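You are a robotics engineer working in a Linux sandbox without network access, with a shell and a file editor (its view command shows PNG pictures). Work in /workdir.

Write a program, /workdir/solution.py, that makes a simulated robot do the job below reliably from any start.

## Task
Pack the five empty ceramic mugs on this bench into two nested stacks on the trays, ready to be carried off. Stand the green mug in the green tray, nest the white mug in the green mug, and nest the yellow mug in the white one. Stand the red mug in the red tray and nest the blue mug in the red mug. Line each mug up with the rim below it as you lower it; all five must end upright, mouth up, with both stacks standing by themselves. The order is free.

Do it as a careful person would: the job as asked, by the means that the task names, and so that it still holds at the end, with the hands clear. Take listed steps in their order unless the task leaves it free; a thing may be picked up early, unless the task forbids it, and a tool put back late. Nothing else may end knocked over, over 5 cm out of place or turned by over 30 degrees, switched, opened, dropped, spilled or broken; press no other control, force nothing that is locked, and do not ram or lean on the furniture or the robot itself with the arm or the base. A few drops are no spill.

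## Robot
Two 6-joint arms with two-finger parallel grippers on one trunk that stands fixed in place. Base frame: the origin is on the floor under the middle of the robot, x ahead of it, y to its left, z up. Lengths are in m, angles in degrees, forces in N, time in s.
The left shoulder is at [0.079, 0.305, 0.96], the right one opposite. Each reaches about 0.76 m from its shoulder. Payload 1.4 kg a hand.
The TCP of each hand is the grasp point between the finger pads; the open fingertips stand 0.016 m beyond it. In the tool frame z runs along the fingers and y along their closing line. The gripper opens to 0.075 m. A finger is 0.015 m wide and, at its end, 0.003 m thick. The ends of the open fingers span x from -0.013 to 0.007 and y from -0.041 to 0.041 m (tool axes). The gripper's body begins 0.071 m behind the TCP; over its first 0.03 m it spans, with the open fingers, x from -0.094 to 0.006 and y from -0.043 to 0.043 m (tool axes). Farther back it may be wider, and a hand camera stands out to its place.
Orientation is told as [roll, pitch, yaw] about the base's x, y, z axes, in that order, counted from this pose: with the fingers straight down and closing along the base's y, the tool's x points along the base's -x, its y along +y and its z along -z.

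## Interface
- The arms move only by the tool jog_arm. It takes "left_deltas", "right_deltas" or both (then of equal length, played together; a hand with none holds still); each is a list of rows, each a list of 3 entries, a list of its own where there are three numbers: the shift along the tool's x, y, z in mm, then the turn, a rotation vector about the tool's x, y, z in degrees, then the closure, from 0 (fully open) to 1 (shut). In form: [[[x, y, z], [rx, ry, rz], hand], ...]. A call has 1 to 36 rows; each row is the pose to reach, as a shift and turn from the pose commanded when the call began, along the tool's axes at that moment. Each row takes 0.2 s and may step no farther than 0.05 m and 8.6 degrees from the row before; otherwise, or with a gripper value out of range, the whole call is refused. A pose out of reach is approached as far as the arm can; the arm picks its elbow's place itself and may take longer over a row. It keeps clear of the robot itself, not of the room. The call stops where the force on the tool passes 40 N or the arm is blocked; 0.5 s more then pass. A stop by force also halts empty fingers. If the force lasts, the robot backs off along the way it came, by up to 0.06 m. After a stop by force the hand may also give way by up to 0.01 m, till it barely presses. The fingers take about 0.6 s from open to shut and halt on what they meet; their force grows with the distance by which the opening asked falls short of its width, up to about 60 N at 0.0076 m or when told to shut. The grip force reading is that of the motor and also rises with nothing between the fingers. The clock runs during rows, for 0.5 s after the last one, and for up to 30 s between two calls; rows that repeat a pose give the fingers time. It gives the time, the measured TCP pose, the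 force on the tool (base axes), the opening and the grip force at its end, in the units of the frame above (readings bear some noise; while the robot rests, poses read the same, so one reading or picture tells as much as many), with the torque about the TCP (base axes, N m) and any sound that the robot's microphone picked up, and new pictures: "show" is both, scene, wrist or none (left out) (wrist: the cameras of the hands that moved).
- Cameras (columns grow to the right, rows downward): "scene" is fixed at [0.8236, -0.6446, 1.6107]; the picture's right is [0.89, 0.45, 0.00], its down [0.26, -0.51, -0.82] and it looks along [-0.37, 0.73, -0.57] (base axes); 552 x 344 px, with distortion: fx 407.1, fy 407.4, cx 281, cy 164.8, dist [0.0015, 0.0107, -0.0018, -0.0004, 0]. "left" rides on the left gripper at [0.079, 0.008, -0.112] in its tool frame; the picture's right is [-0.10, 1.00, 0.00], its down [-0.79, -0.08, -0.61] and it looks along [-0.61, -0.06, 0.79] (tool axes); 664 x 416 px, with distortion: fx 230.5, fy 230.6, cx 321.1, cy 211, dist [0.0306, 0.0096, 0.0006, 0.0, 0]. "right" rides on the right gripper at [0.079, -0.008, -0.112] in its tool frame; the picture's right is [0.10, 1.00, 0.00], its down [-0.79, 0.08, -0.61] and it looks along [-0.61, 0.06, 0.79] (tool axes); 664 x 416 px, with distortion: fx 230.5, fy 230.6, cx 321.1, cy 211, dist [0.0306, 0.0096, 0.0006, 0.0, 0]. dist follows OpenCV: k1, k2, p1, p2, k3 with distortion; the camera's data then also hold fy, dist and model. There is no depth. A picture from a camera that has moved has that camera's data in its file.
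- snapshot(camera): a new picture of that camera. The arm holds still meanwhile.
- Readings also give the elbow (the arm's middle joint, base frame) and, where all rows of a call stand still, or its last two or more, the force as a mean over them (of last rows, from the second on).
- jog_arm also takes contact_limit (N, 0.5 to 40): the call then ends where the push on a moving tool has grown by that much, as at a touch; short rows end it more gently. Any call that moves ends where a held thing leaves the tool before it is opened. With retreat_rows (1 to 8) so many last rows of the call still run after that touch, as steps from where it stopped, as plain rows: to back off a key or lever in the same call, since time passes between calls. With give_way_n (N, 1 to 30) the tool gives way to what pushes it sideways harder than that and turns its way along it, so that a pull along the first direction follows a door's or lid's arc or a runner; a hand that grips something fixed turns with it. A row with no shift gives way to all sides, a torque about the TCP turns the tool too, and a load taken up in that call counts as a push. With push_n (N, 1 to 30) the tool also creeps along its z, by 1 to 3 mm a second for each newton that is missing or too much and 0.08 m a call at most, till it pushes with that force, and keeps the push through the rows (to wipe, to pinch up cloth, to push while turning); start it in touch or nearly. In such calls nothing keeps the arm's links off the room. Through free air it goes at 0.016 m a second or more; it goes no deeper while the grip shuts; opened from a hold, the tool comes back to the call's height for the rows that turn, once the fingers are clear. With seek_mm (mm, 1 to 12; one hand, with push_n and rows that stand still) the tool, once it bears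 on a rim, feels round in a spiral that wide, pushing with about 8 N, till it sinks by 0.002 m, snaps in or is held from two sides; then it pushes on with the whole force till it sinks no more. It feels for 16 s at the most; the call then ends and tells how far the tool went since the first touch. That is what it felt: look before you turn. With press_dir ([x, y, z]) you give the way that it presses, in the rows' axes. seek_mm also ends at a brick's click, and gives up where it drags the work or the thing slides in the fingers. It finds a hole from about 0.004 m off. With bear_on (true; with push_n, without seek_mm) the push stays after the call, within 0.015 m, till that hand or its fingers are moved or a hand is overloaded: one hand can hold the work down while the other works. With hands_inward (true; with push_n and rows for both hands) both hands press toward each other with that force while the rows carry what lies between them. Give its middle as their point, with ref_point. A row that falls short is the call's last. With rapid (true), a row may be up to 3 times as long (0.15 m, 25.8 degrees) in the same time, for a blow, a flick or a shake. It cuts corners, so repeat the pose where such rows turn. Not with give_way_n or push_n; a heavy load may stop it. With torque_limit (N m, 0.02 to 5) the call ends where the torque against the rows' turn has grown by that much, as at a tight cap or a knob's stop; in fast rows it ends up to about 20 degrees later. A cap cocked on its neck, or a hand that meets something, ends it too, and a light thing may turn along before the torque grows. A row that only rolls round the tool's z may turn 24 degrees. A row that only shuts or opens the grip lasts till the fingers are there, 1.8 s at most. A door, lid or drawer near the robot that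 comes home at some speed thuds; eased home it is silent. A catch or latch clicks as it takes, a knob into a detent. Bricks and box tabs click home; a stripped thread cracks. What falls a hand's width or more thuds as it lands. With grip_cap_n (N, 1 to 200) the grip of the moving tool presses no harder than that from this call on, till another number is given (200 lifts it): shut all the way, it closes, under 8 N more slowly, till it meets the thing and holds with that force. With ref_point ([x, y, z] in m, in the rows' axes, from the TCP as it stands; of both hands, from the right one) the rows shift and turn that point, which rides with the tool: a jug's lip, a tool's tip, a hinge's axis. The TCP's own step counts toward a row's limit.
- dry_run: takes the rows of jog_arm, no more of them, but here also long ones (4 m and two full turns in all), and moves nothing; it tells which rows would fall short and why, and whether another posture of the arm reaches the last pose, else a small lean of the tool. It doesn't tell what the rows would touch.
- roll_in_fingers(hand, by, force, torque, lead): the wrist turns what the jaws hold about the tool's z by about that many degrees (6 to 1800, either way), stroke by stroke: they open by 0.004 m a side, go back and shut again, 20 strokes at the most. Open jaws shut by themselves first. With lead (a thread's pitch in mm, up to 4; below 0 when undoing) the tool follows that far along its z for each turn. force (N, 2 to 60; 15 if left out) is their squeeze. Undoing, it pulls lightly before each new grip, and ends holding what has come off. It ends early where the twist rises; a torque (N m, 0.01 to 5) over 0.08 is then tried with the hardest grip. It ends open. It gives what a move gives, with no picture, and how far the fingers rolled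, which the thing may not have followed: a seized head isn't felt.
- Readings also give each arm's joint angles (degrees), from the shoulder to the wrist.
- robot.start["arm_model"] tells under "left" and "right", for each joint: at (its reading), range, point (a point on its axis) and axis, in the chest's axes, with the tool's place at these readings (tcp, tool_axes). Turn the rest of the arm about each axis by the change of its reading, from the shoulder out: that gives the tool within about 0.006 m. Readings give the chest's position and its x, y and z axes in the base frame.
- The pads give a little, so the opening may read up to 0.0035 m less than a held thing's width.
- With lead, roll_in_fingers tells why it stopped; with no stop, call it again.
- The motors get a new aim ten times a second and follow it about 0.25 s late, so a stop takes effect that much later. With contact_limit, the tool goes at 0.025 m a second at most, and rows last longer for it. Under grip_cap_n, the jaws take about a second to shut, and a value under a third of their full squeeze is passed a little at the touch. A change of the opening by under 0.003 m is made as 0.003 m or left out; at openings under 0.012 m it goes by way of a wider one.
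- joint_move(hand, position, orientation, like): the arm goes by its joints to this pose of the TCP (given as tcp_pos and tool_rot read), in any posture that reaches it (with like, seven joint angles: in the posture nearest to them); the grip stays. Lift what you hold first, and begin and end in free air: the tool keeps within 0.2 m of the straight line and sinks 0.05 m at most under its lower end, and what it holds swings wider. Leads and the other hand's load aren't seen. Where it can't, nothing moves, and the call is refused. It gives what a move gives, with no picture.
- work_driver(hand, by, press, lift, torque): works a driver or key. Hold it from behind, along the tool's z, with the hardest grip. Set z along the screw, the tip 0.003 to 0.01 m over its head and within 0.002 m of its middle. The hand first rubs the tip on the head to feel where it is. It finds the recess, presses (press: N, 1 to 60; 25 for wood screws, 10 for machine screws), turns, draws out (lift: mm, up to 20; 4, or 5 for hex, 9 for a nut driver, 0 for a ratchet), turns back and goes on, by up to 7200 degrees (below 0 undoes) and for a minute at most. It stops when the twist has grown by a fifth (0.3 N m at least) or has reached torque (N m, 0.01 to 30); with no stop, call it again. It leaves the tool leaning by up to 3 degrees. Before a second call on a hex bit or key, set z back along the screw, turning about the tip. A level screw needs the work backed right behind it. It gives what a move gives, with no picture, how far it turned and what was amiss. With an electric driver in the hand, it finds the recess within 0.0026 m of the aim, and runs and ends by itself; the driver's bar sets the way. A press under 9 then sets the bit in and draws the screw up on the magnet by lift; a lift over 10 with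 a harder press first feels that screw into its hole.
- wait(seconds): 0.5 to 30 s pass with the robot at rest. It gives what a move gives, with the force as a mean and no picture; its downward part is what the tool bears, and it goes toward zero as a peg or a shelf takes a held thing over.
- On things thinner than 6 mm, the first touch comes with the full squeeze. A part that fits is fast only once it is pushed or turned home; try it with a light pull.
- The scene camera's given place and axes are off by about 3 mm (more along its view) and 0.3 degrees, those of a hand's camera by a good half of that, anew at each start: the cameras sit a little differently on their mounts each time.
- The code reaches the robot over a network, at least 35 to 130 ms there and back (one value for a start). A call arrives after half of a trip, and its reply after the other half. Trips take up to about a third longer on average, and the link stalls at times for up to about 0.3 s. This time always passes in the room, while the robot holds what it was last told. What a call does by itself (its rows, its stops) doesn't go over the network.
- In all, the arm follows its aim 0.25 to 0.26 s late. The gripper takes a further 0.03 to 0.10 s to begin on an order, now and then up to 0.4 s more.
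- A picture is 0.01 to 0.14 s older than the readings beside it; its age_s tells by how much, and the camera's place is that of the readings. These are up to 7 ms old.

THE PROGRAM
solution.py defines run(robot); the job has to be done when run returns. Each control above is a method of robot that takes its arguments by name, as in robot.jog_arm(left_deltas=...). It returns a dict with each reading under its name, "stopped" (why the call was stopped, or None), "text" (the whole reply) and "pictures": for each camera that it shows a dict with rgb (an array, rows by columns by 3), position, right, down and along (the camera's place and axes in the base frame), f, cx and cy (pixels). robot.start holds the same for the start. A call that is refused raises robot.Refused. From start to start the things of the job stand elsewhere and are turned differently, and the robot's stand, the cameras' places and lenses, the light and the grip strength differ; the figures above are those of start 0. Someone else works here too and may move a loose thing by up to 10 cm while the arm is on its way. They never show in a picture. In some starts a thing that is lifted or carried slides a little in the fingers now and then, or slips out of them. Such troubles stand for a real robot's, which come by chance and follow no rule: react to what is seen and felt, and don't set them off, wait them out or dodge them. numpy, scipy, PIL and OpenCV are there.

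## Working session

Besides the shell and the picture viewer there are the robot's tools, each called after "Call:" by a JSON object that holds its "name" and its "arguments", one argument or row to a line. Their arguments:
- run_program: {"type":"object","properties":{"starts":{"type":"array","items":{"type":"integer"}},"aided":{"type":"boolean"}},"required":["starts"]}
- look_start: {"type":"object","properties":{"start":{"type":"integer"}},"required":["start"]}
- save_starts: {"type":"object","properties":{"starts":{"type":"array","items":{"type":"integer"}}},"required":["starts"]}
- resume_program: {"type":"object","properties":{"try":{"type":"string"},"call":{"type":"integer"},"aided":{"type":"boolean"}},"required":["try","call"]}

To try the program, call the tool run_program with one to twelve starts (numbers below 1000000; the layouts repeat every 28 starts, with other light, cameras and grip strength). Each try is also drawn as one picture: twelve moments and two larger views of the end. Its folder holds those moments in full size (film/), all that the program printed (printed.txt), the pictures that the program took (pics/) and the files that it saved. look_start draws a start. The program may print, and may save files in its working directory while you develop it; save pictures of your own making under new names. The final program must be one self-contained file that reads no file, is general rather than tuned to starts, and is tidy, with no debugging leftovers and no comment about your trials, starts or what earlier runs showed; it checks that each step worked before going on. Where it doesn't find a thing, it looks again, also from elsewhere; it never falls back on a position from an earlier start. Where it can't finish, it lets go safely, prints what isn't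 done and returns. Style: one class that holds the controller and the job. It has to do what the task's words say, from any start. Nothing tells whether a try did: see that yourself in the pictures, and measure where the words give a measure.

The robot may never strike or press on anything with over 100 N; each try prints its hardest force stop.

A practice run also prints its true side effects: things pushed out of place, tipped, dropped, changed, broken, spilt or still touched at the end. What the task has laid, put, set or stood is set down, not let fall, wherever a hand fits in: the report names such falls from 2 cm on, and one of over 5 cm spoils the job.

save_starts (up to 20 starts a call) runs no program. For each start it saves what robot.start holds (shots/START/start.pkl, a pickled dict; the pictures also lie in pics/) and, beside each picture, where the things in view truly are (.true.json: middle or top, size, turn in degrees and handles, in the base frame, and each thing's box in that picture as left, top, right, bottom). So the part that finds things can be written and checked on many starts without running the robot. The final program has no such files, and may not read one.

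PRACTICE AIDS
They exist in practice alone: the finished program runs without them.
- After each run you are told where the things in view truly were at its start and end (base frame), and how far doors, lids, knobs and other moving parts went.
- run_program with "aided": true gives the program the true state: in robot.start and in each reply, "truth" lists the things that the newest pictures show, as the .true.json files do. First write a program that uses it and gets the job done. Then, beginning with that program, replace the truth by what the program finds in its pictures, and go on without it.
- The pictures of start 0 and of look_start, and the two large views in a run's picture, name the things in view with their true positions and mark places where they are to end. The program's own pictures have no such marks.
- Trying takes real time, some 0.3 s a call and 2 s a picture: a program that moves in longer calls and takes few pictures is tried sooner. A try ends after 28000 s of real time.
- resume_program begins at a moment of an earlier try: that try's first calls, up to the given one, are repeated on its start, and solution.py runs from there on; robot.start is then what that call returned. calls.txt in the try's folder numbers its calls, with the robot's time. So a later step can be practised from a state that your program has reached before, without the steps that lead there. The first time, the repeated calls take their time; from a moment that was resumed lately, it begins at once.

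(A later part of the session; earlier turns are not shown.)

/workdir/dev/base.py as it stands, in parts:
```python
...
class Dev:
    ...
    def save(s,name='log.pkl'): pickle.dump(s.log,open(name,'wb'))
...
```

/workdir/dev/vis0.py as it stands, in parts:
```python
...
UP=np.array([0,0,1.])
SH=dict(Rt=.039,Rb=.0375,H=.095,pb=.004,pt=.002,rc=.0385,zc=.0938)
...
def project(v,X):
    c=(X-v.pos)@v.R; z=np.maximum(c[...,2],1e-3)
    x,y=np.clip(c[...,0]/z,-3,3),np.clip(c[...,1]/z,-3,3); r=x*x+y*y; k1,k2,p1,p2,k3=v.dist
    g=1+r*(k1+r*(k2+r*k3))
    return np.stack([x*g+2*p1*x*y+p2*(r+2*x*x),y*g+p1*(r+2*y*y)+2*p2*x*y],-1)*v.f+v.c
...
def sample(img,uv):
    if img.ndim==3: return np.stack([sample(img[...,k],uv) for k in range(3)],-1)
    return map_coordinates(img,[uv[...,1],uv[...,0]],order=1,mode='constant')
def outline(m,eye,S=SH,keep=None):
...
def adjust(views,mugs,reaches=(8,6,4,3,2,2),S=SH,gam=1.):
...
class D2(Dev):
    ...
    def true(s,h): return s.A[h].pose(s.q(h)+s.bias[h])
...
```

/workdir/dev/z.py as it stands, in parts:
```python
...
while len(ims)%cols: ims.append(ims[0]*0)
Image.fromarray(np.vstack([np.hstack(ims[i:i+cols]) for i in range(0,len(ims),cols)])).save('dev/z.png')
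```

```bash
cd /workdir; python3 -c "
import pickle
for st in (23,27,4,32):
  R=pickle.load(open(f'runs/010_start{st}/res.pkl','rb'))
  print(st,' '.join('%d:%d,%d%s'%(th,round((o[0][0]-r)*1e3),round((o[0][1]-z)*1e3),'*' if o[-1][2]>4 else '') for r,z,th,o in R))
"
cat > dev/t.py <<'E'
exec(open('dev/base.py').read()); exec(open('dev/vis0.py').read())
from PIL import Image
data=pickle.load(open('dev/fit.pkl','rb'))
# shape: least squares on edge residuals, cameras re-fitted in turn
S=dict(SH); keys=['Rt','Rb','H','pb','rc','zc']
for gam in (1.,2.):
  out={k:[] for k in range(5)}
  for v,ms,_ in data:
    rep=adjust([v],ms,(2,2),S,gam)
    for r in rep:
        P,N,K,V=outline(r.m,v.pos,S); d=np.linalg.norm(P-v.pos,axis=1)
        g=np.linalg.norm(project(v,P+1e-3*N)-project(v,P),axis=1)
        for k,o,w,dd,gg,p in zip(r.K,r.off,r.w,d,g,P):
            if w>.7 and dd<.33: out[k].append((o/gg,(p-r.m.pos)[2],o))
  print('gam',gam)
  for k,a in out.items():
    a=np.array(a); print(k,len(a),'mm med %.2f px med %.2f mad %.2f'%(np.median(a[:,0]),np.median(a[:,2]),np.median(abs(a[:,2]-np.median(a[:,2])))))
    if k==0: print('   by z',[(round(z*1e3),round(float(np.median(a[abs(a[:,1]-z)<.004,0])),2)) for z in np.linspace(.008,.088,14)])
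# rectified views of handles
tiles=[]
for i,c in((1,'white'),(1,'red'),(2,'red'),(3,'red'),(11,'yellow'),(13,'yellow')):
    v,ms,_=data[i]; m=[m for m in ms if m.colour==c][0]
    r,z=np.meshgrid(np.arange(.02,.09,.0002),np.arange(.10,-.005,-.0002))
    X=m.pos+r[...,None]*m.R[:,0]+z[...,None]*UP
    t=(255*sample(v.rgb,project(v,X))**.7).astype(np.uint8).copy()
    for k in range(30,90,10): cv2.line(t,((k-20)*5,0),((k-20)*5,600),(0,255,255)); cv2.putText(t,str(k),((k-20)*5,520),0,.4,(255,255,255))
    for k in range(0,100,10): cv2.line(t,(0,(100-k)*5),(400,(100-k)*5),(0,255,255)); cv2.putText(t,str(k),(0,(100-k)*5),0,.4,(255,255,255))
    tiles.append(t)
Image.fromarray(np.hstack(tiles[:5])).save('dev/z.png')
E
python3 dev/t.py
```

```text
23 60:2,-3 70:-1,1 50:0,0 70:1,0* 50:0,0 50:0,0 70:1,-2 50:0,2 60:1,0* 60:-1,1 50:-1,-1 50:0,0 60:-1,2 60:1,-1 50:-1,-1 50:1,0 60:1,0 70:-1,0 60:1,0 50:-2,2 70:0,0 70:-1,-2 50:0,-1 70:0,1 70:2,-2* 70:1,-3 60:-1,0 50:2,-1 50:0,0 60:0,-1 70:0,-1 60:-1,0 70:-1,0 60:-1,-2 70:0,-2 70:-1,0 50:-1,1 60:-1,0 70:1,-1 70:1,0* 70:1,-3 50:1,0 70:0,-1 50:1,0 70:1,-2 60:0,2 50:1,0 70:0,-2 60:0,0 60:-1,0 60:0,0 70:-1,0 70:-1,0 70:-1,0 50:-2,1 60:0,-2 70:-2,0 60:-1,0 70:0,-2 70:-1,-1
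27 60:5,-4* 60:0,-2 70:1,0 50:0,-1 70:1,1* 50:0,1 70:3,-6 60:1,-1 60:4,-6* 50:2,-1 50:1,-1* 50:7,-15 60:8,-16* 70:8,-14 60:7,-14 50:7,-15* 70:10,-18 50:8,-15* 70:8,-15 70:9,-16 70:15,-18 50:7,0
4 50:3,-2 60:12,-26 60:13,-27 60:16,-29 50:15,-23* 50:6,-19* 50:4,-17* 60:4,-16* 70:4,-17 50:3,-18 60:6,-18 50:5,2
32 50:1,-2 60:3,-2* 60:-1,1 60:0,-1 50:1,-2 50:0,0 50:0,0 60:1,-1* 70:1,-4 50:3,-3 60:1,-1 50:-1,1 70:1,-2 70:1,-1* 60:1,-1 70:-1,1 70:1,-1 60:-1,0* 50:0,0* 70:2,-2 50:0,-1 70:1,-2 70:0,0 60:0,0 60:0,0 50:1,-2 60:1,-2* 60:1,-1 60:-1,-1 60:-1,1 70:1,-4 50:0,-2* 50:1,-3 70:0,-2 50:1,0 60:2,0 60:1,-1 60:0,0 70:12,-20 60:8,-19* 50:9,-20* 70:8,-18 60:10,-21 50:10,-20* 50:22,-13*
gam 1.0
0 283 mm med 0.09 px med 0.10 mad 0.18
   by z [(8, -0.35), (14, -0.04), (20, -0.07), (26, -0.03), (33, 0.03), (39, 0.04), (45, 0.05), (51, 0.19), (57, 0.24), (63, 0.24), (70, 0.28), (76, 0.21), (82, 0.27), (88, 0.11)]
1 158 mm med -0.05 px med -0.06 mad 0.14
2 117 mm med -0.03 px med -0.04 mad 0.15
3 125 mm med 0.08 px med 0.11 mad 0.28
4 91 mm med -0.04 px med -0.04 mad 0.14
gam 2.0
0 224 mm med 0.09 px med 0.09 mad 0.20
   by z [(8, -0.22), (14, -0.09), (20, -0.09), (26, -0.15), (33, 0.03), (39, 0.04), (45, 0.06), (51, 0.12), (57, 0.25), (63, 0.24), (70, 0.3), (76, 0.23), (82, 0.21), (88, 0.13)]
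1 60 mm med -0.07 px med -0.06 mad 0.10
2 99 mm med -0.01 px med -0.01 mad 0.12
3 124 mm med 0.25 px med 0.31 mad 0.32
4 89 mm med -0.15 px med -0.13 mad 0.14
```

View /workdir/dev/z.png

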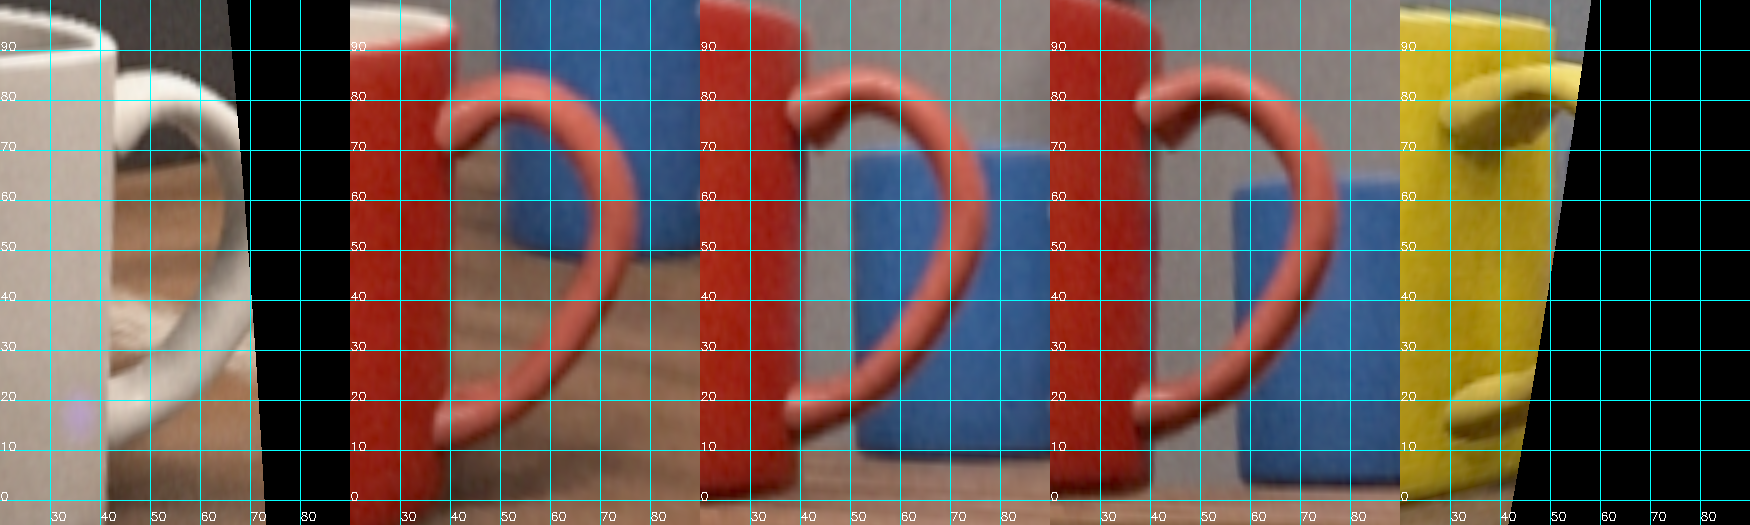

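```bash
cd /workdir; ls; ls dev runs; cat dev/base.py; cat dev/kin.py
```

```text
dev
pics
runs
shots
solution.py
start0
dev:
base.py
e1.py
e2.py
e3.py
e4.py
e5.py
e6.py
e7.py
fit.pkl
kin.py
m0.png
m18.png
m27.png
m9.png
model.py
mont.py
s.png
sheet.py
t.py
vis0.py
z.png
z.py

runs:
003_start0
004_start6
005_start6
006_start6
007_start6
008_start6
009_start17
009_start27
009_start4
010_start23
010_start27
010_start32
010_start4
011_start27
import numpy as np, cv2, pickle, time
from scipy.spatial.transform import Rotation as Rot
np.set_printoptions(precision=4,suppress=True)
R0=np.diag([-1.,1,-1])
def rpy2R(r): return Rot.from_euler('xyz',r,degrees=True).as_matrix()@R0
def R2rpy(R): return Rot.from_matrix(R@R0).as_euler('xyz',degrees=True)
def toolR(az,th):
    return Rot.from_euler('yz',[-th,az],degrees=True).as_matrix()@R0
class Dev:
    def __init__(s,robot):
        s.r=robot; s.last=robot.start; s.log=[]
        s.cmd={h:s.meas(h) for h in('left','right')}
        s.grip={h:0. for h in s.cmd}
    def meas(s,h): return np.array(s.last[h+'_tcp_pos']),rpy2R(s.last[h+'_tool_rot'])
    def rec(s,tag,rep,h=None):
        for k,v in rep.items():
            if k not in('pictures',): s.last={**s.last,k:v}
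        s.log.append((tag,rep,{k:(a.copy(),b.copy()) for k,(a,b) in s.cmd.items()}))
        if h:
            p,R=s.meas(h); cp,cR=s.cmd[h]
            print(tag,p,s.last[h+'_tool_rot'],'e',np.round((p-cp)*1e3,1),np.round(Rot.from_matrix(R@cR.T).as_rotvec(degrees=True),1),'F',s.last[h+'_force'],'w',s.last[h+'_gripper_width'],s.last[h+'_grip_force'])
    def go(s,h,p,R=None,g=None,step=0.03,astep=7,tag='go',hold=0,**kw):
        p0,Ra=s.cmd[h]; p=np.array(p,float); R=Ra if R is None else R
        g=s.grip[h] if g is None else g
        rv=Rot.from_matrix(Ra.T@R).as_rotvec()
        n=max(1,int(np.ceil(max(np.linalg.norm(p-p0)/step,np.degrees(np.linalg.norm(rv))/astep))))
        P=[(p0+(p-p0)*k/n,Ra@Rot.from_rotvec(rv*k/n).as_matrix()) for k in range(1,n+1)]
        P+=[P[-1]]*hold
        for i in range(0,len(P),36):
            c,cR=s.cmd[h]
            rows=[[list(map(float,cR.T@(a-c)*1e3)),list(map(float,Rot.from_matrix(cR.T@b).as_rotvec(degrees=True))),g] for a,b in P[i:i+36]]
            rep=s.r.jog_arm(**{h+'_deltas':rows},**kw)
            s.cmd[h]=P[i:i+36][-1]; s.grip[h]=g
            s.rec(tag,rep,h)
            short=[v for k,v in rep.items() if 'out of reach' in k]
            if rep['stopped'] or short:
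                print('!!',rep['stopped'],short); s.cmd[h]=s.meas(h); break
        return rep
    def fix(s,h,p,R,n=2,tag='fix'):
        for i in range(n):
            m,mR=s.meas(h); c,cR=s.cmd[h]
            s.go(h,c+np.array(p)-m,R@mR.T@cR,tag=tag)
    def snap(s,c,tag='snap'):
        rep=s.r.snapshot(camera=c); s.rec(tag,rep); return rep['pictures'][c]
    def save(s,name='log.pkl'): pickle.dump(s.log,open(name,'wb'))
def mugs(d):
    out=[]
    for t in d.last['truth']:
        if t['name']=='mug':
            a=np.radians(t['yaw']); c=np.array(t['centre'])-.019*np.array([np.cos(a),np.sin(a),0])
            out.append((c,t['yaw'],t['tilt'],t['foot_top_z']))
    return out
def near(d,p): return min(mugs(d),key=lambda m:np.linalg.norm(m[0][:len(p)]-p))
def U(az): return np.array([np.cos(np.radians(az)),np.sin(np.radians(az)),0])
class Arm:
    """Closed-form kinematics of one arm, with its lengths taken from the robot's own model."""
    def __init__(self, model, chest, mirrored):
        point = np.array(model['point']) + chest
        at = np.array(model['at'])
        self.base = np.array([point[0][0], point[0][1], point[1][2]])
        self.offset = np.hypot(*(point[1] - point[0])[:2])
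        self.upper = np.linalg.norm(point[3] - point[1])
        fore = point[4] - point[3]
        self.fore = np.linalg.norm(fore)
        self.crank = at[1] + at[3] - np.degrees(np.arccos(fore[2] / self.fore))
        self.link = (point[5] - point[4]) @ np.cross(model['axis'][4], model['axis'][5])
        self.link = abs(self.link)
        axes = np.array(model['tool_axes'])
        roll_axis = np.array(model['tcp']) + chest - point[6]
        self.hand = np.array([roll_axis @ axes[0], 0, (np.array(model['tcp']) + chest - point[5]) @ axes[2]])
        self.sign = np.array([-1, 1, 1, 1, -1, -1] if mirrored else [1] * 6)
        self.zero = np.array([0, 0, 0, 0, 90, 0])
        limits = (np.array(model['range'])[[0, 1, 3, 4, 5, 6]] - self.zero[:, None]) * self.sign[:, None]
        self.low, self.high = limits.min(1), limits.max(1)
    def joints(self, reading):
        return (np.array(reading)[[0, 1, 3, 4, 5, 6]] - self.zero) * self.sign
    def chain(self, q):
        q = np.radians(q)
        out = np.array([np.cos(q[0]), np.sin(q[0]), 0]); up = np.array([0, 0, 1.])
        def way(a): return np.sin(a) * out + np.cos(a) * up
        shoulder = self.base + self.offset * out
        elbow = shoulder + self.upper * way(q[1])
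        wrist = elbow + self.fore * way(q[1] + q[2] - np.radians(self.crank))
        centre = wrist + self.link * way(q[1] + q[2] + q[3])
        R = Rot.from_euler('ZYXZ'[:3], [q[0], q[1] + q[2] + q[3] - np.pi, -q[4]]).as_matrix() @ R0 @ Rot.from_euler('z', q[5]).as_matrix()
        return shoulder, elbow, wrist, centre, centre + R @ self.hand, R
    def pose(self, q): return self.chain(q)[4:]
    def solve(self, p, R):
        centre = p - R @ self.hand - self.base
        yaw = np.arctan2(centre[1], centre[0])
        out = np.array([np.cos(yaw), np.sin(yaw), 0]); side = np.array([-out[1], out[0], 0])
        z = R[:, 2]
        pitch = np.arctan2(z @ out, z[2]) % (2 * np.pi)
        swing = -np.arcsin(np.clip(z @ side, -1, 1))
        roll = np.arctan2(side @ R[:, 0], side @ R[:, 1])
        r = centre @ out - self.offset - self.link * np.sin(pitch); h = centre[2] - self.link * np.cos(pitch)
        c = (r * r + h * h - self.upper ** 2 - self.fore ** 2) / (2 * self.upper * self.fore)
        if abs(c) > 1: return None
        bend = np.arccos(c)
        lean = np.arctan2(r, h) - np.arctan2(self.fore * np.sin(bend), self.upper + self.fore * c)
        elbow = bend + np.radians(self.crank)
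        return np.degrees([yaw, lean, elbow, pitch - lean - elbow, swing, roll])
```

```bash
cd /workdir; cat dev/vis0.py; cat dev/e7.py; cat dev/sheet.py dev/z.py
```

```text
from types import SimpleNamespace as Record
UP=np.array([0,0,1.])
SH=dict(Rt=.039,Rb=.0375,H=.095,pb=.004,pt=.002,rc=.0385,zc=.0938)
def unit(v): return v/(np.linalg.norm(v,axis=-1,keepdims=True)+1e-12)
def turn(v): return Rot.from_rotvec(v).as_matrix()
def step(x,a,b): return np.clip((x-a)/(b-a),0,1)
def colour_maps(rgb):
    hsv=cv2.cvtColor(cv2.GaussianBlur(rgb,(0,0),.8),cv2.COLOR_RGB2HSV)
    h,s,v=hsv[...,0],hsv[...,1],hsv[...,2]
    def hue(c,a,b): return step(abs((h-c+180)%360-180),b,a)
    lit=step(v,.03,.07)
    return dict(red=hue(2,9,15)*step(s,.5,.65)*lit,yellow=hue(47,10,16)*step(s,.62,.78)*lit,green=hue(125,35,50)*step(s,.25,.42)*lit,
                blue=hue(220,22,35)*step(s,.28,.45)*lit,white=step(s,.36,.24)*step(v,.22,.36))
def make_view(p):
    axes=np.array([p['right'],p['down'],p['along']]).T
    rgb=p['rgb'].astype(np.float32)/255
    return Record(pos=np.array(p['position'],float),R=Rot.from_matrix(axes).as_matrix(),f=np.array([p['f'],p.get('fy',p['f'])]),c=np.array([p['cx'],p['cy']]),
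        dist=np.array(p.get('dist',np.zeros(5))),rgb=rgb,maps=colour_maps(rgb),mask=np.ones(rgb.shape[:2],np.float32))
def project(v,X):
    c=(X-v.pos)@v.R; z=np.maximum(c[...,2],1e-3)
    x,y=np.clip(c[...,0]/z,-3,3),np.clip(c[...,1]/z,-3,3); r=x*x+y*y; k1,k2,p1,p2,k3=v.dist
    g=1+r*(k1+r*(k2+r*k3))
    return np.stack([x*g+2*p1*x*y+p2*(r+2*x*x),y*g+p1*(r+2*y*y)+2*p2*x*y],-1)*v.f+v.c
from scipy.ndimage import map_coordinates
def sample(img,uv):
    if img.ndim==3: return np.stack([sample(img[...,k],uv) for k in range(3)],-1)
    return map_coordinates(img,[uv[...,1],uv[...,0]],order=1,mode='constant')
def outline(m,eye,S=SH,keep=None):
    e=(eye-m.pos)@m.R; d=np.hypot(e[0],e[1]); a0=np.arctan2(e[1],e[0])
    P=[];N=[];K=[];V=[]
    z=np.linspace(.008,.088,14); k=(S['Rt']-S['Rb'])/S['H']; r=S['Rb']+k*z
    for sg in(-1,1):
        a=a0+sg*np.arccos(np.clip((r+k*(e[2]-z))/d,-1,1)); er=np.stack([np.cos(a),np.sin(a),0*a],1)
        P.append(er*r[:,None]+z[:,None]*UP);N.append(er-k*UP);K+=[0]*len(z);V+=[True]*len(z)
    a=a0+np.radians(np.arange(-175,180,10)); er=np.stack([np.cos(a),np.sin(a),0*a],1)
    for kind,Rm,zc,rho,sg in((1,S['Rb']-S['pb'],S['pb'],S['pb'],-1),(2,S['Rt']-S['pt'],S['H']-S['pt'],S['pt'],1)):
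        c=er*Rm+zc*UP; w=e-c; wr=(w*er).sum(1); wz=w[:,2]
        n=unit(er*(-wz*np.sign(wr))[:,None]+abs(wr)[:,None]*UP)*sg
        out=(n*er).sum(1)
        P.append(c+rho*n);N.append(n);K+=[kind]*len(a);V+=list((out>0)&(abs(n[:,2])>.25))
    c=er*S['rc']+S['zc']*UP; w=e-c; wr=(w*er).sum(1); wz=w[:,2]
    n=unit(er*(-wz)[:,None]+wr[:,None]*UP)
    P.append(c);N.append(n);K+=[3]*len(a);V+=list((wr>0)&(wz>0.08*wr)&(n[:,2]>.3))
    P,N,K,V=np.vstack(P),np.vstack(N),np.array(K),np.array(V)
    if e[2]>S['H']: K=np.where(K==2,4,K)
    if keep is not None: V=keep
    return m.pos+P[V]@m.R.T,N[V]@m.R.T,K[V],V
def find_edges(v,colour,P,N,K,reach,gam=1.):
    uv=project(v,P); J=np.stack([project(v,P+1e-4*e)-uv for e in np.eye(3)],-1)/1e-4
    T=np.cross(N,P-v.pos); t=unit(np.einsum('nij,nj->ni',J,T)); n=np.stack([t[:,1],-t[:,0]],1)
    n*=np.sign(np.einsum('ni,nij,nj->n',n,J,N))[:,None]
    s=np.arange(-reach-2.5,reach+2.6,.5)
    grid=uv[:,None,None]+s[None,:,None,None]*n[:,None,None]+np.array([-1,0,1.])[None,None,:,None]*t[:,None,None]
    rgb=sample(v.rgb**gam,grid).mean(2); own=sample(v.maps[colour],grid[:,:,1]); pale=sample(v.maps['white'],grid[:,:,1]); ok=sample(v.mask,grid[:,:,1])
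    d=rgb[:,2:]-rgb[:,:-2]; grad=np.linalg.norm(d,axis=2)[:,4:-4]
    grad=np.where((K==4)[:,None],np.maximum(-d.sum(2)[:,4:-4]/3**.5,0),grad)
    inside=np.where((K==4)[:,None],np.maximum(pale[:,4:-6],.5),own[:,1:-9]); outside=own[:,9:-1]
    s=s[5:-5]
    score=np.sqrt(grad)*inside*(1-.6*outside*(K!=4)[:,None])*np.exp(-.5*(s/reach)**2)*(ok[:,:-10]*ok[:,10:]>.99)
    peak=np.zeros_like(score,bool); peak[:,1:-1]=(grad[:,1:-1]>=grad[:,:-2])&(grad[:,1:-1]>=grad[:,2:])
    i=np.clip((score*peak).argmax(1),1,len(s)-2); r=np.arange(len(i))
    a,b,c=grad[r,i-1],grad[r,i],grad[r,i+1]
    off=s[i]+.5*np.clip(.5*(a-c)/np.minimum(a-2*b+c,-1e-6),-.5,.5)
    w=step((score*peak)[r,i],.06,.25)
    if colour=='white': w=w*(K!=3)
    return uv,n,np.einsum('ni,nij->nj',n,J),off,w
def adjust(views,mugs,reaches=(8,6,4,3,2,2),S=SH,gam=1.):
    things=views+mugs; x=np.zeros((len(things),6))
    prior=1/np.array([t.sigma for t in things]).ravel()**2
    for reach in reaches:
        rows=[];res=[];wt=[];rep=[]
        for i,v in enumerate(views):
            for j,m in enumerate(mugs,len(views)):
                if (m.pos-v.pos)@v.R[:,2]<.05: continue
                P,N,K,V=outline(m,v.pos,S); uv,n,g,off,w=find_edges(v,m.colour,P,N,K,reach,gam)
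                A=np.zeros((len(P),len(things),6))
                A[:,i]=-np.hstack([g,np.cross(P-v.pos,g)]); A[:,j]=np.hstack([g,np.cross(P-m.pos,g)])
                rows.append(A.reshape(len(P),-1));res.append(off);wt.append(w);rep.append(Record(v=v,m=m,uv=uv,n=n,off=off,w=w,K=K,V=V))
        A,r,w=np.vstack(rows),np.concatenate(res),np.concatenate(wt)
        d=np.zeros(x.size)
        for scale in(reach,reach/2,reach/4,reach/4,reach/4):
            ww=w/(1+((r-A@d)/scale)**2)**2/(reach/2)**2
            Hs=A.T@(A*ww[:,None])+np.diag(prior)
            d=np.linalg.solve(Hs,A.T@(ww*r)-prior*x.ravel())
        d=d.reshape(-1,6); x+=d
        for t,dd in zip(things,d): t.pos=t.pos+dd[:3]; t.R=turn(dd[3:])@t.R
    return rep
def draw(rep,v,k=4,box=None,flip=True):
    im=cv2.resize((255*v.rgb**.75).astype(np.uint8),None,fx=k,fy=k,interpolation=cv2.INTER_CUBIC)
    for r in rep:
        if r.v is not v: continue
        for u,n,o,w in zip(r.uv,r.n,r.off,r.w):
            cv2.circle(im,tuple(((u+.5)*k-.5).round().astype(int).tolist()),1,(0,255,255),-1)
            if w>.2: cv2.circle(im,tuple(((u+n*o+.5)*k-.5).round().astype(int).tolist()),1,(255,0,255),-1)
    if flip: im=im[::-1,::-1]
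    if box: im=im[box[1]*k:box[3]*k,box[0]*k:box[2]*k]
    return im
COL=['green','white','yellow','red','blue']
def true_mugs(truth):
    out=[]
    for t in truth:
        if t['name']=='mug':
            a=np.radians(t['yaw']); c=np.array(t['centre'])-.019*np.array([np.cos(a),np.sin(a),0]); c[2]=t['foot_top_z'][0]
            out.append(Record(pos=c,R=turn(UP*a),yaw=t['yaw'],tilt=t['tilt'],sigma=[5e-4]*3+[1e-4]*3))
    return out
def register(v,mugs):
    best=None; R=v.R.copy(); pts=[]
    for m in mugs:
        a=np.arctan2(*(v.pos-m.pos)[1::-1])+np.radians([-55,-25,0,25,55]); 
        ins=np.array([m.pos+[.038*np.cos(b),.038*np.sin(b),z] for b in a for z in(.012,.035,.06,.085)])
        s=np.array([-np.sin(a[2]),np.cos(a[2]),0])
        out=np.array([m.pos+s*k+UP*z for k in(-.048,.048) for z in(.02,.05,.08)]+[m.pos+[.038*np.cos(b),.038*np.sin(b),z] for b in a for z in(-.012,.107)])
        pts.append((m.colour,ins,out))
    for rx in range(-8,9):
      for ry in range(-8,9):
        for rz in(-4,0,4):
            v.R=R@turn(np.radians([rx,ry,rz]))
            s=sum(sample(v.maps[c],project(v,i)).mean()-.7*sample(v.maps[c],project(v,o)).mean() for c,i,o in pts)
            if best is None or s>best[0]: best=(s,v.R)
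    v.R=best[1]
class D2(Dev):
    def __init__(s,robot):
        Dev.__init__(s,robot); S=robot.start
        s.A={h:Arm(S['arm_model'][h],np.array(S['chest position']),h=='left') for h in('left','right')}
        s.bias={h:np.zeros(6) for h in s.A}; s.load={h:0 for h in s.A}; s.trim={h:np.zeros(6) for h in s.A}
        s.cols=dict(zip(COL,true_mugs(S['truth'])))
    def q(s,h): return s.A[h].solve(*s.meas(h))
    def qc(s,h): return s.A[h].solve(*s.cmd[h])
    def jac(s,h,q,X=None):
        p,R=s.A[h].pose(q); J=np.zeros((6,6)); X=np.zeros(3) if X is None else X
        for j in range(6):
            p2,R2=s.A[h].pose(q+.01*np.eye(6)[j]); J[:3,j]=(p2+R2@X-p-R@X)/.01; J[3:,j]=Rot.from_matrix(R2@R.T).as_rotvec()/.01
        return J
    def sag(s,h,q):
        p,R=s.A[h].pose(q); f=R[:,2]*[1,1,0]; f/=np.linalg.norm(f)
        return -s.load[h]*np.degrees(s.jac(h,q,R.T@(f*.058))[2])*np.array([1.5,1.5,3.4,12,12,12])
    def want(s,h,p,R):
        q=s.A[h].solve(p,R)-s.bias[h]; return q-s.sag(h,q)-s.trim[h]
    def true(s,h): return s.A[h].pose(s.q(h)+s.bias[h])
    def play(s,h,Q,g=None,tag='play',quiet=False,**kw):
        g=s.grip[h] if g is None else g; P=[s.A[h].pose(q) for q in Q]; c,cR=s.cmd[h]
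        rows=[[list(map(float,cR.T@(a-c)*1e3)),list(map(float,Rot.from_matrix(cR.T@b).as_rotvec(degrees=True))),g] for a,b in P]
        rep=s.r.jog_arm(**{h+'_deltas':rows},**kw); s.cmd[h]=P[-1]; s.grip[h]=g; s.rec(tag,rep,None if quiet else h)
        short=[v for k,v in rep.items() if 'out of reach' in k]
        if rep['stopped'] or short: print('!!',rep['stopped'],short); s.cmd[h]=s.meas(h)
    def to(s,h,p,R,**kw): s.go(h,*s.A[h].pose(s.want(h,np.array(p,float),R)),**kw)
    def dither(s,h,q,amp=1.,n=6,**kw):
        f=amp*np.array([.6,.6,-.8,1.,.8,.8])
        Q=[q+f*(-1)**k*(1-k/n) for k in range(n)]+[q]
        s.play(h,Q,**kw)
    def calib(s,h):
        v=make_view(s.snap(h)); v.sigma=[.01]*3+[.1]*3; p0,R00=v.pos.copy(),v.R.copy()
        ms=[m for m in true_mugs(s.last['truth']) if m.tilt==0 and m.pos[2]<.882]
        for m in ms: m.colour=min(COL,key=lambda k:np.linalg.norm(s.cols[k].pos-m.pos))
        register(v,ms); adjust([v],ms); D=v.R@R00.T; tcp,T=s.meas(h)
        e=np.r_[v.pos+D@(tcp-p0)-tcp,Rot.from_matrix(D).as_rotvec()]; W=np.array([1e3]*3+[200]*3); J=s.jac(h,s.q(h))*W[:,None]
        s.bias[h]=np.linalg.solve(J.T@J+np.eye(6)*.1,J.T@(e*W)); print('bias',h,s.bias[h])
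def tm(d,p):
    t=min((t for t in d.last['truth'] if t['name']=='mug'),key=lambda t:np.linalg.norm(np.array(t['centre'])-p))
    a=np.radians(t['yaw']); hd=np.array(t['handles'][0])-t['centre']; pitch=np.degrees(np.arctan2(hd[2],np.hypot(*hd[:2])))-8.6
    return np.array(t['centre'])-.019*np.array([np.cos(a),np.sin(a),0]),t['yaw'],t['tilt'],t['foot_top_z'],round(pitch,1)
def run(robot):
    S=pickle.loads(bytes.fromhex(MODEL)); robot.start.update({'arm_model':S}) 
    d=D2(robot); h='left'; d.bias[h]=np.array([-0.3664,0.6301,-0.1685,0.9451,-0.2928,0.2924]); d.grip[h]=.4
    print([ (k,v) for k,v in robot.start.items() if k.startswith('left') or k=='stopped'])
    m=near(d,[.47,.17]); print(m); az=m[1]+180; R=toolR(az,50); g=m[0]-.062*U(az); g[2]=.88+.074
    d.to(h,g-.02*U(az)+[0,0,.01],R,g=.4); print(d.q(h),d.qc(h),near(d,[.47,.17]))
    d.dither(h,d.want(h,g,R)); print(d.q(h),d.qc(h),near(d,[.47,.17])); d.snap('left'); d.snap('scene')
import sys,numpy as np,cv2,glob
from PIL import Image
def sheet(files,out,cols=2,g=0.75,flip=True,scale=1.0):
    ims=[]
    for f in files:
        a=np.array(Image.open(f).convert('RGB'))
        if flip and 'scene' not in f and 'film' not in f: a=a[::-1,::-1]
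        a=(255*(a/255.)**g).astype(np.uint8)
        b=np.zeros((416,664,3),np.uint8); a=a[:416,:664]; b[:a.shape[0],:a.shape[1]]=a
        cv2.putText(b,f.split('/')[-1],(5,15),0,0.5,(255,255,0),1)
        if scale!=1: b=cv2.resize(b,None,fx=scale,fy=scale,interpolation=cv2.INTER_AREA)
        ims.append(b)
    while len(ims)%cols: ims.append(ims[0]*0)
    Image.fromarray(np.vstack([np.hstack(ims[i:i+cols]) for i in range(0,len(ims),cols)])).save(out)
if __name__=='__main__':
    sheet(sys.argv[3:],'dev/s.png',int(sys.argv[1]),scale=float(sys.argv[2]))
import sys,numpy as np,cv2
from PIL import Image
# z.py cols k x0 y0 w h files
cols,k,x0,y0,w,h=map(int,sys.argv[1:7]); ims=[]
for f in sys.argv[7:]:
    a=np.array(Image.open(f).convert('RGB'))
    if 'scene' not in f and 'film' not in f: a=a[::-1,::-1]
    a=(255*(a[y0:y0+h,x0:x0+w]/255.)**.65).astype(np.uint8)
    ims.append(cv2.resize(a,None,fx=k,fy=k,interpolation=cv2.INTER_CUBIC))
while len(ims)%cols: ims.append(ims[0]*0)
Image.fromarray(np.vstack([np.hstack(ims[i:i+cols]) for i in range(0,len(ims),cols)])).save('dev/z.png')
```

```bash
cd /workdir; cat dev/e6.py; cat dev/e5.py; ls start0/pics; cat dev/mont.py; python3 -c "
import json;d=json.load(open('shots/0/pics/000_scene.true.json'));print(json.dumps(d)[:3500])"
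```

```text
def wrap(a): return (a+180)%360-180
def run(robot):
    d=D2(robot); rec=d.rec; d.rec=lambda tag,rep,h=None: rec(tag,rep,None); res=[]
    try:
        best=min(((abs(wrap(m[1]+180-np.degrees(np.arctan2(*(m[0]-d.A[h].base)[1::-1]))))+100*np.linalg.norm(m[0]-d.A[h].base),h,m) for h in d.A for m in mugs(d)),key=lambda t:t[0])
        _,h,m=best; home=m[0].copy(); az0=m[1]+180
        d.go(h,d.cmd[h][0]+[0,0,.10]); az=m[1]+180
        p=m[0]-.12*U(az); p[2]=1.03
        d.go(h,p,toolR(az,55)); d.calib(h)
        p=m[0]-.10*U(az); p[2]=.96
        d.to(h,p,toolR(az,50)); d.calib(h)
        rng=np.random.default_rng(int(abs(home[1])*1e4))
        for k in range(60):
            r,z,th=rng.uniform(.056,.076),rng.uniform(.026,.076),rng.choice([50,60,70])
            if z+.112*np.cos(np.radians(th))-.079*np.sin(np.radians(th))<.024 and home[0]-.2*U(az)[0]>EDGE-.02: continue
            m=near(d,m[0]); az=m[1]+180; R=toolR(az,th)
            if m[2]>3 or abs(wrap(az-az0))>30: print('bad',m); break
            g=m[0]-r*U(az); g[2]=.88+z
            d.to(h,g-.02*U(az)+[0,0,.01],R,g=.4)
            d.dither(h,d.want(h,g,R))
            d.go(h,d.cmd[h][0],g=1,hold=3); out=[]
            def rel():
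                t=min((t for t in d.last['truth'] if t['name']=='mug'),key=lambda t:np.linalg.norm(np.array(t['centre'])[:2]-m[0][:2]))
                p,Rt=d.true(h); e=np.array(t['handles'][0])-p
                out.append((.072+e@U(az),.055-e[2],t['tilt'],d.last[h+'_gripper_width']))
            rel(); d.load[h]=1
            d.to(h,g+[0,0,.025],R,step=.012); rel()
            d.dither(h,d.want(h,g+[0,0,.025],R),1.2,8); rel()
            g2=home-r*U(az0); g2[2]=g[2]; R2=toolR(az0,th)
            if out[-1][2]<5 and np.linalg.norm(g2-g)<.03: g,R=g2,R2; d.to(h,g+[0,0,.02],R)
            d.load[h]=0
            d.to(h,g,R,step=.008); d.go(h,d.cmd[h][0],g=.4,hold=3)
            res.append((r,z,th,out))
    finally:
        pickle.dump(res,open('res.pkl','wb')); print(len(res))
EDGE=.40
def wrap(a): return (a+180)%360-180
def run(robot):
    d=D2(robot); rec=d.rec; d.rec=lambda tag,rep,h=None: rec(tag,rep,None)
    try:
        best=min(((abs(wrap(m[1]+180-np.degrees(np.arctan2(*(m[0]-d.A[h].base)[1::-1]))))+100*np.linalg.norm(m[0]-d.A[h].base),h,m) for h in d.A for m in mugs(d)),key=lambda t:t[0])
        _,h,m=best; print(h,m)
        d.go(h,d.cmd[h][0]+[0,0,.10]); az=m[1]+180
        p=m[0]-.12*U(az); p[2]=1.03
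        d.go(h,p,toolR(az,55)); d.calib(h)
        for r,z,th in((.060,.050,60),(.068,.058,60),(.060,.040,60),(.066,.035,60),(.058,.068,60),(.060,.050,45),(.072,.048,60),(.060,.050,60)):
            m=near(d,m[0]); az=m[1]+180; R=toolR(az,th)
            g=m[0]-r*U(az); g[2]=.88+z
            d.to(h,g-.03*U(az)+[0,0,.01],R,g=.4)
            if r==.06 and z==.05 and th==60:
                d.calib(h); m=near(d,m[0]); az=m[1]+180; R=toolR(az,th); g=m[0]-r*U(az); g[2]=.88+z
            d.to(h,g,R); d.dither(h,d.want(h,g,R))
            d.go(h,d.cmd[h][0],g=1,hold=3); out=[]
            def rel():
                t=min((t for t in d.last['truth'] if t['name']=='mug'),key=lambda t:np.linalg.norm(np.array(t['centre'])[:2]-m[0][:2]))
                p,Rt=d.true(h); e=np.array(t['handles'][0])-p; hd=np.array(t['handles'][0])-t['centre']
                out.append('(%.0f %.0f p%.0f t%d w%.1f)'%(e@U(az)*1e3,e[2]*1e3,np.degrees(np.arctan2(hd[2],np.hypot(*hd[:2])))-8.6,t['tilt'],d.last[h+'_gripper_width']*1e3))
            rel(); d.load[h]=1
            d.to(h,g+[0,0,.03],R,step=.012); rel()
            d.to(h,g+[0,0,.06],R); d.rec('w',robot.wait(seconds=5)); rel()
            for k in range(2): d.dither(h,d.want(h,g+[0,0,.06],R),1.2,8)
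            rel(); d.to(h,g+[0,0,.02],R); rel(); d.load[h]=0
            d.to(h,g,R,step=.008); d.go(h,d.cmd[h][0],g=.4,hold=3)
            print(r,z,th,d.last[h+'_grip_force'],' '.join(out))
    finally:
        pass
000_left.json
000_left.png
000_right.json
000_right.png
000_scene.json
000_scene.png
import pickle,json,numpy as np,cv2
from PIL import Image
ims=[]
for i in range(28):
    s=pickle.load(open(f'shots/{i}/start.pkl','rb'))
    im=s['pictures']['scene']['rgb'].copy()
    cv2.putText(im,str(i),(5,25),0,0.8,(255,255,0),2)
    ims.append(im)
    t=json.load(open(f'shots/{i}/pics/000_scene.true.json'))
    p=s['pictures']['scene']
    print(i,np.round(p['position'],2),p['f'],np.round(s['left_tcp_pos'],2),np.round(s['right_tcp_pos'],2))
    o=''
    for th in t['things']:
        if th['name']=='mug': o+=' (%.2f %.2f %d)'%(*th['centre'][:2],th['yaw'])
        elif 'tray' in th['name'] and 'top' in th: o+=' %s(%.2f %.2f %.3f %d)'%(th['name'][:1].upper(),*th['top'],th['yaw'])
    print('   ',o, set(tuple(th['size']) for th in t['things'] if th['name']=='mug'), [th['name'] for th in t['things'] if th['name']!='mug' and 'tray' not in th['name'] and 'drawer' not in th['name']])
for k in range(0,28,9):
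    sub=ims[k:k+9]
    while len(sub)<9: sub.append(np.zeros_like(ims[0]))
    Image.fromarray(np.vstack([np.hstack(sub[j:j+3]) for j in range(0,9,3)])).save(f'dev/m{k}.png')
{"time_s": 0.0, "things": [{"name": "mug", "centre": [0.44, 0.273, 0.927], "size": [0.116, 0.078, 0.095], "yaw": -4.0, "tilt": 0, "foot_top_z": [0.88, 0.975], "handles": [[0.493, 0.269, 0.935]], "box": [287, 141, 324, 182]}, {"name": "passed tray", "top": [0.682, 0.371, 0.883], "size": [0.208, 0.148], "yaw": -22.0}, {"name": "mug", "centre": [0.452, 0.528, 0.927], "size": [0.116, 0.078, 0.095], "yaw": 114.0, "tilt": 0, "foot_top_z": [0.88, 0.975], "handles": [[0.43, 0.577, 0.935]], "box": [328, 110, 354, 146]}, {"name": "mug", "centre": [0.514, 0.151, 0.927], "size": [0.116, 0.078, 0.095], "yaw": 154.0, "tilt": 0, "foot_top_z": [0.88, 0.975], "handles": [[0.466, 0.174, 0.935]], "box": [298, 174, 334, 219]}, {"name": "mug", "centre": [0.458, -0.044, 0.927], "size": [0.116, 0.078, 0.095], "yaw": 53.0, "tilt": 0, "foot_top_z": [0.88, 0.975], "handles": [[0.49, -0.001, 0.935]], "box": [233, 209, 280, 261]}, {"name": "repair tray", "top": [0.745, 0.04, 0.883], "size": [0.208, 0.148], "yaw": -7.0}, {"name": "mug", "centre": [0.665, -0.141, 0.927], "size": [0.116, 0.078, 0.095], "yaw": 86.0, "tilt": 0, "foot_top_z": [0.88, 0.975], "handles": [[0.668, -0.088, 0.935]], "box": [300, 269, 343, 334]}, {"name": "record bench beige drawer", "centre": [0.555, 0.605, 0.757], "handles": [[0.367, 0.605, 0.78]], "moves": "slides", "axis": [-1.0, 0.0, 0.0], "now": 0.0, "shut_open": [0.0, 0.34]}, {"name": "passed tray", "centre": [0.682, 0.371, 0.895], "size": [0.22, 0.16, 0.03], "yaw": -22.0, "tilt": 0, "foot_top_z": [0.88, 0.91], "box": [348, 149, 442, 210]}, {"name": "record bench black drawer", "centre": [0.555, 0.025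, 0.757], "handles": [[0.367, 0.025, 0.78]], "moves": "slides", "axis": [-1.0, 0.0, 0.0], "now": 0.0, "shut_open": [0.0, 0.34]}]}
```

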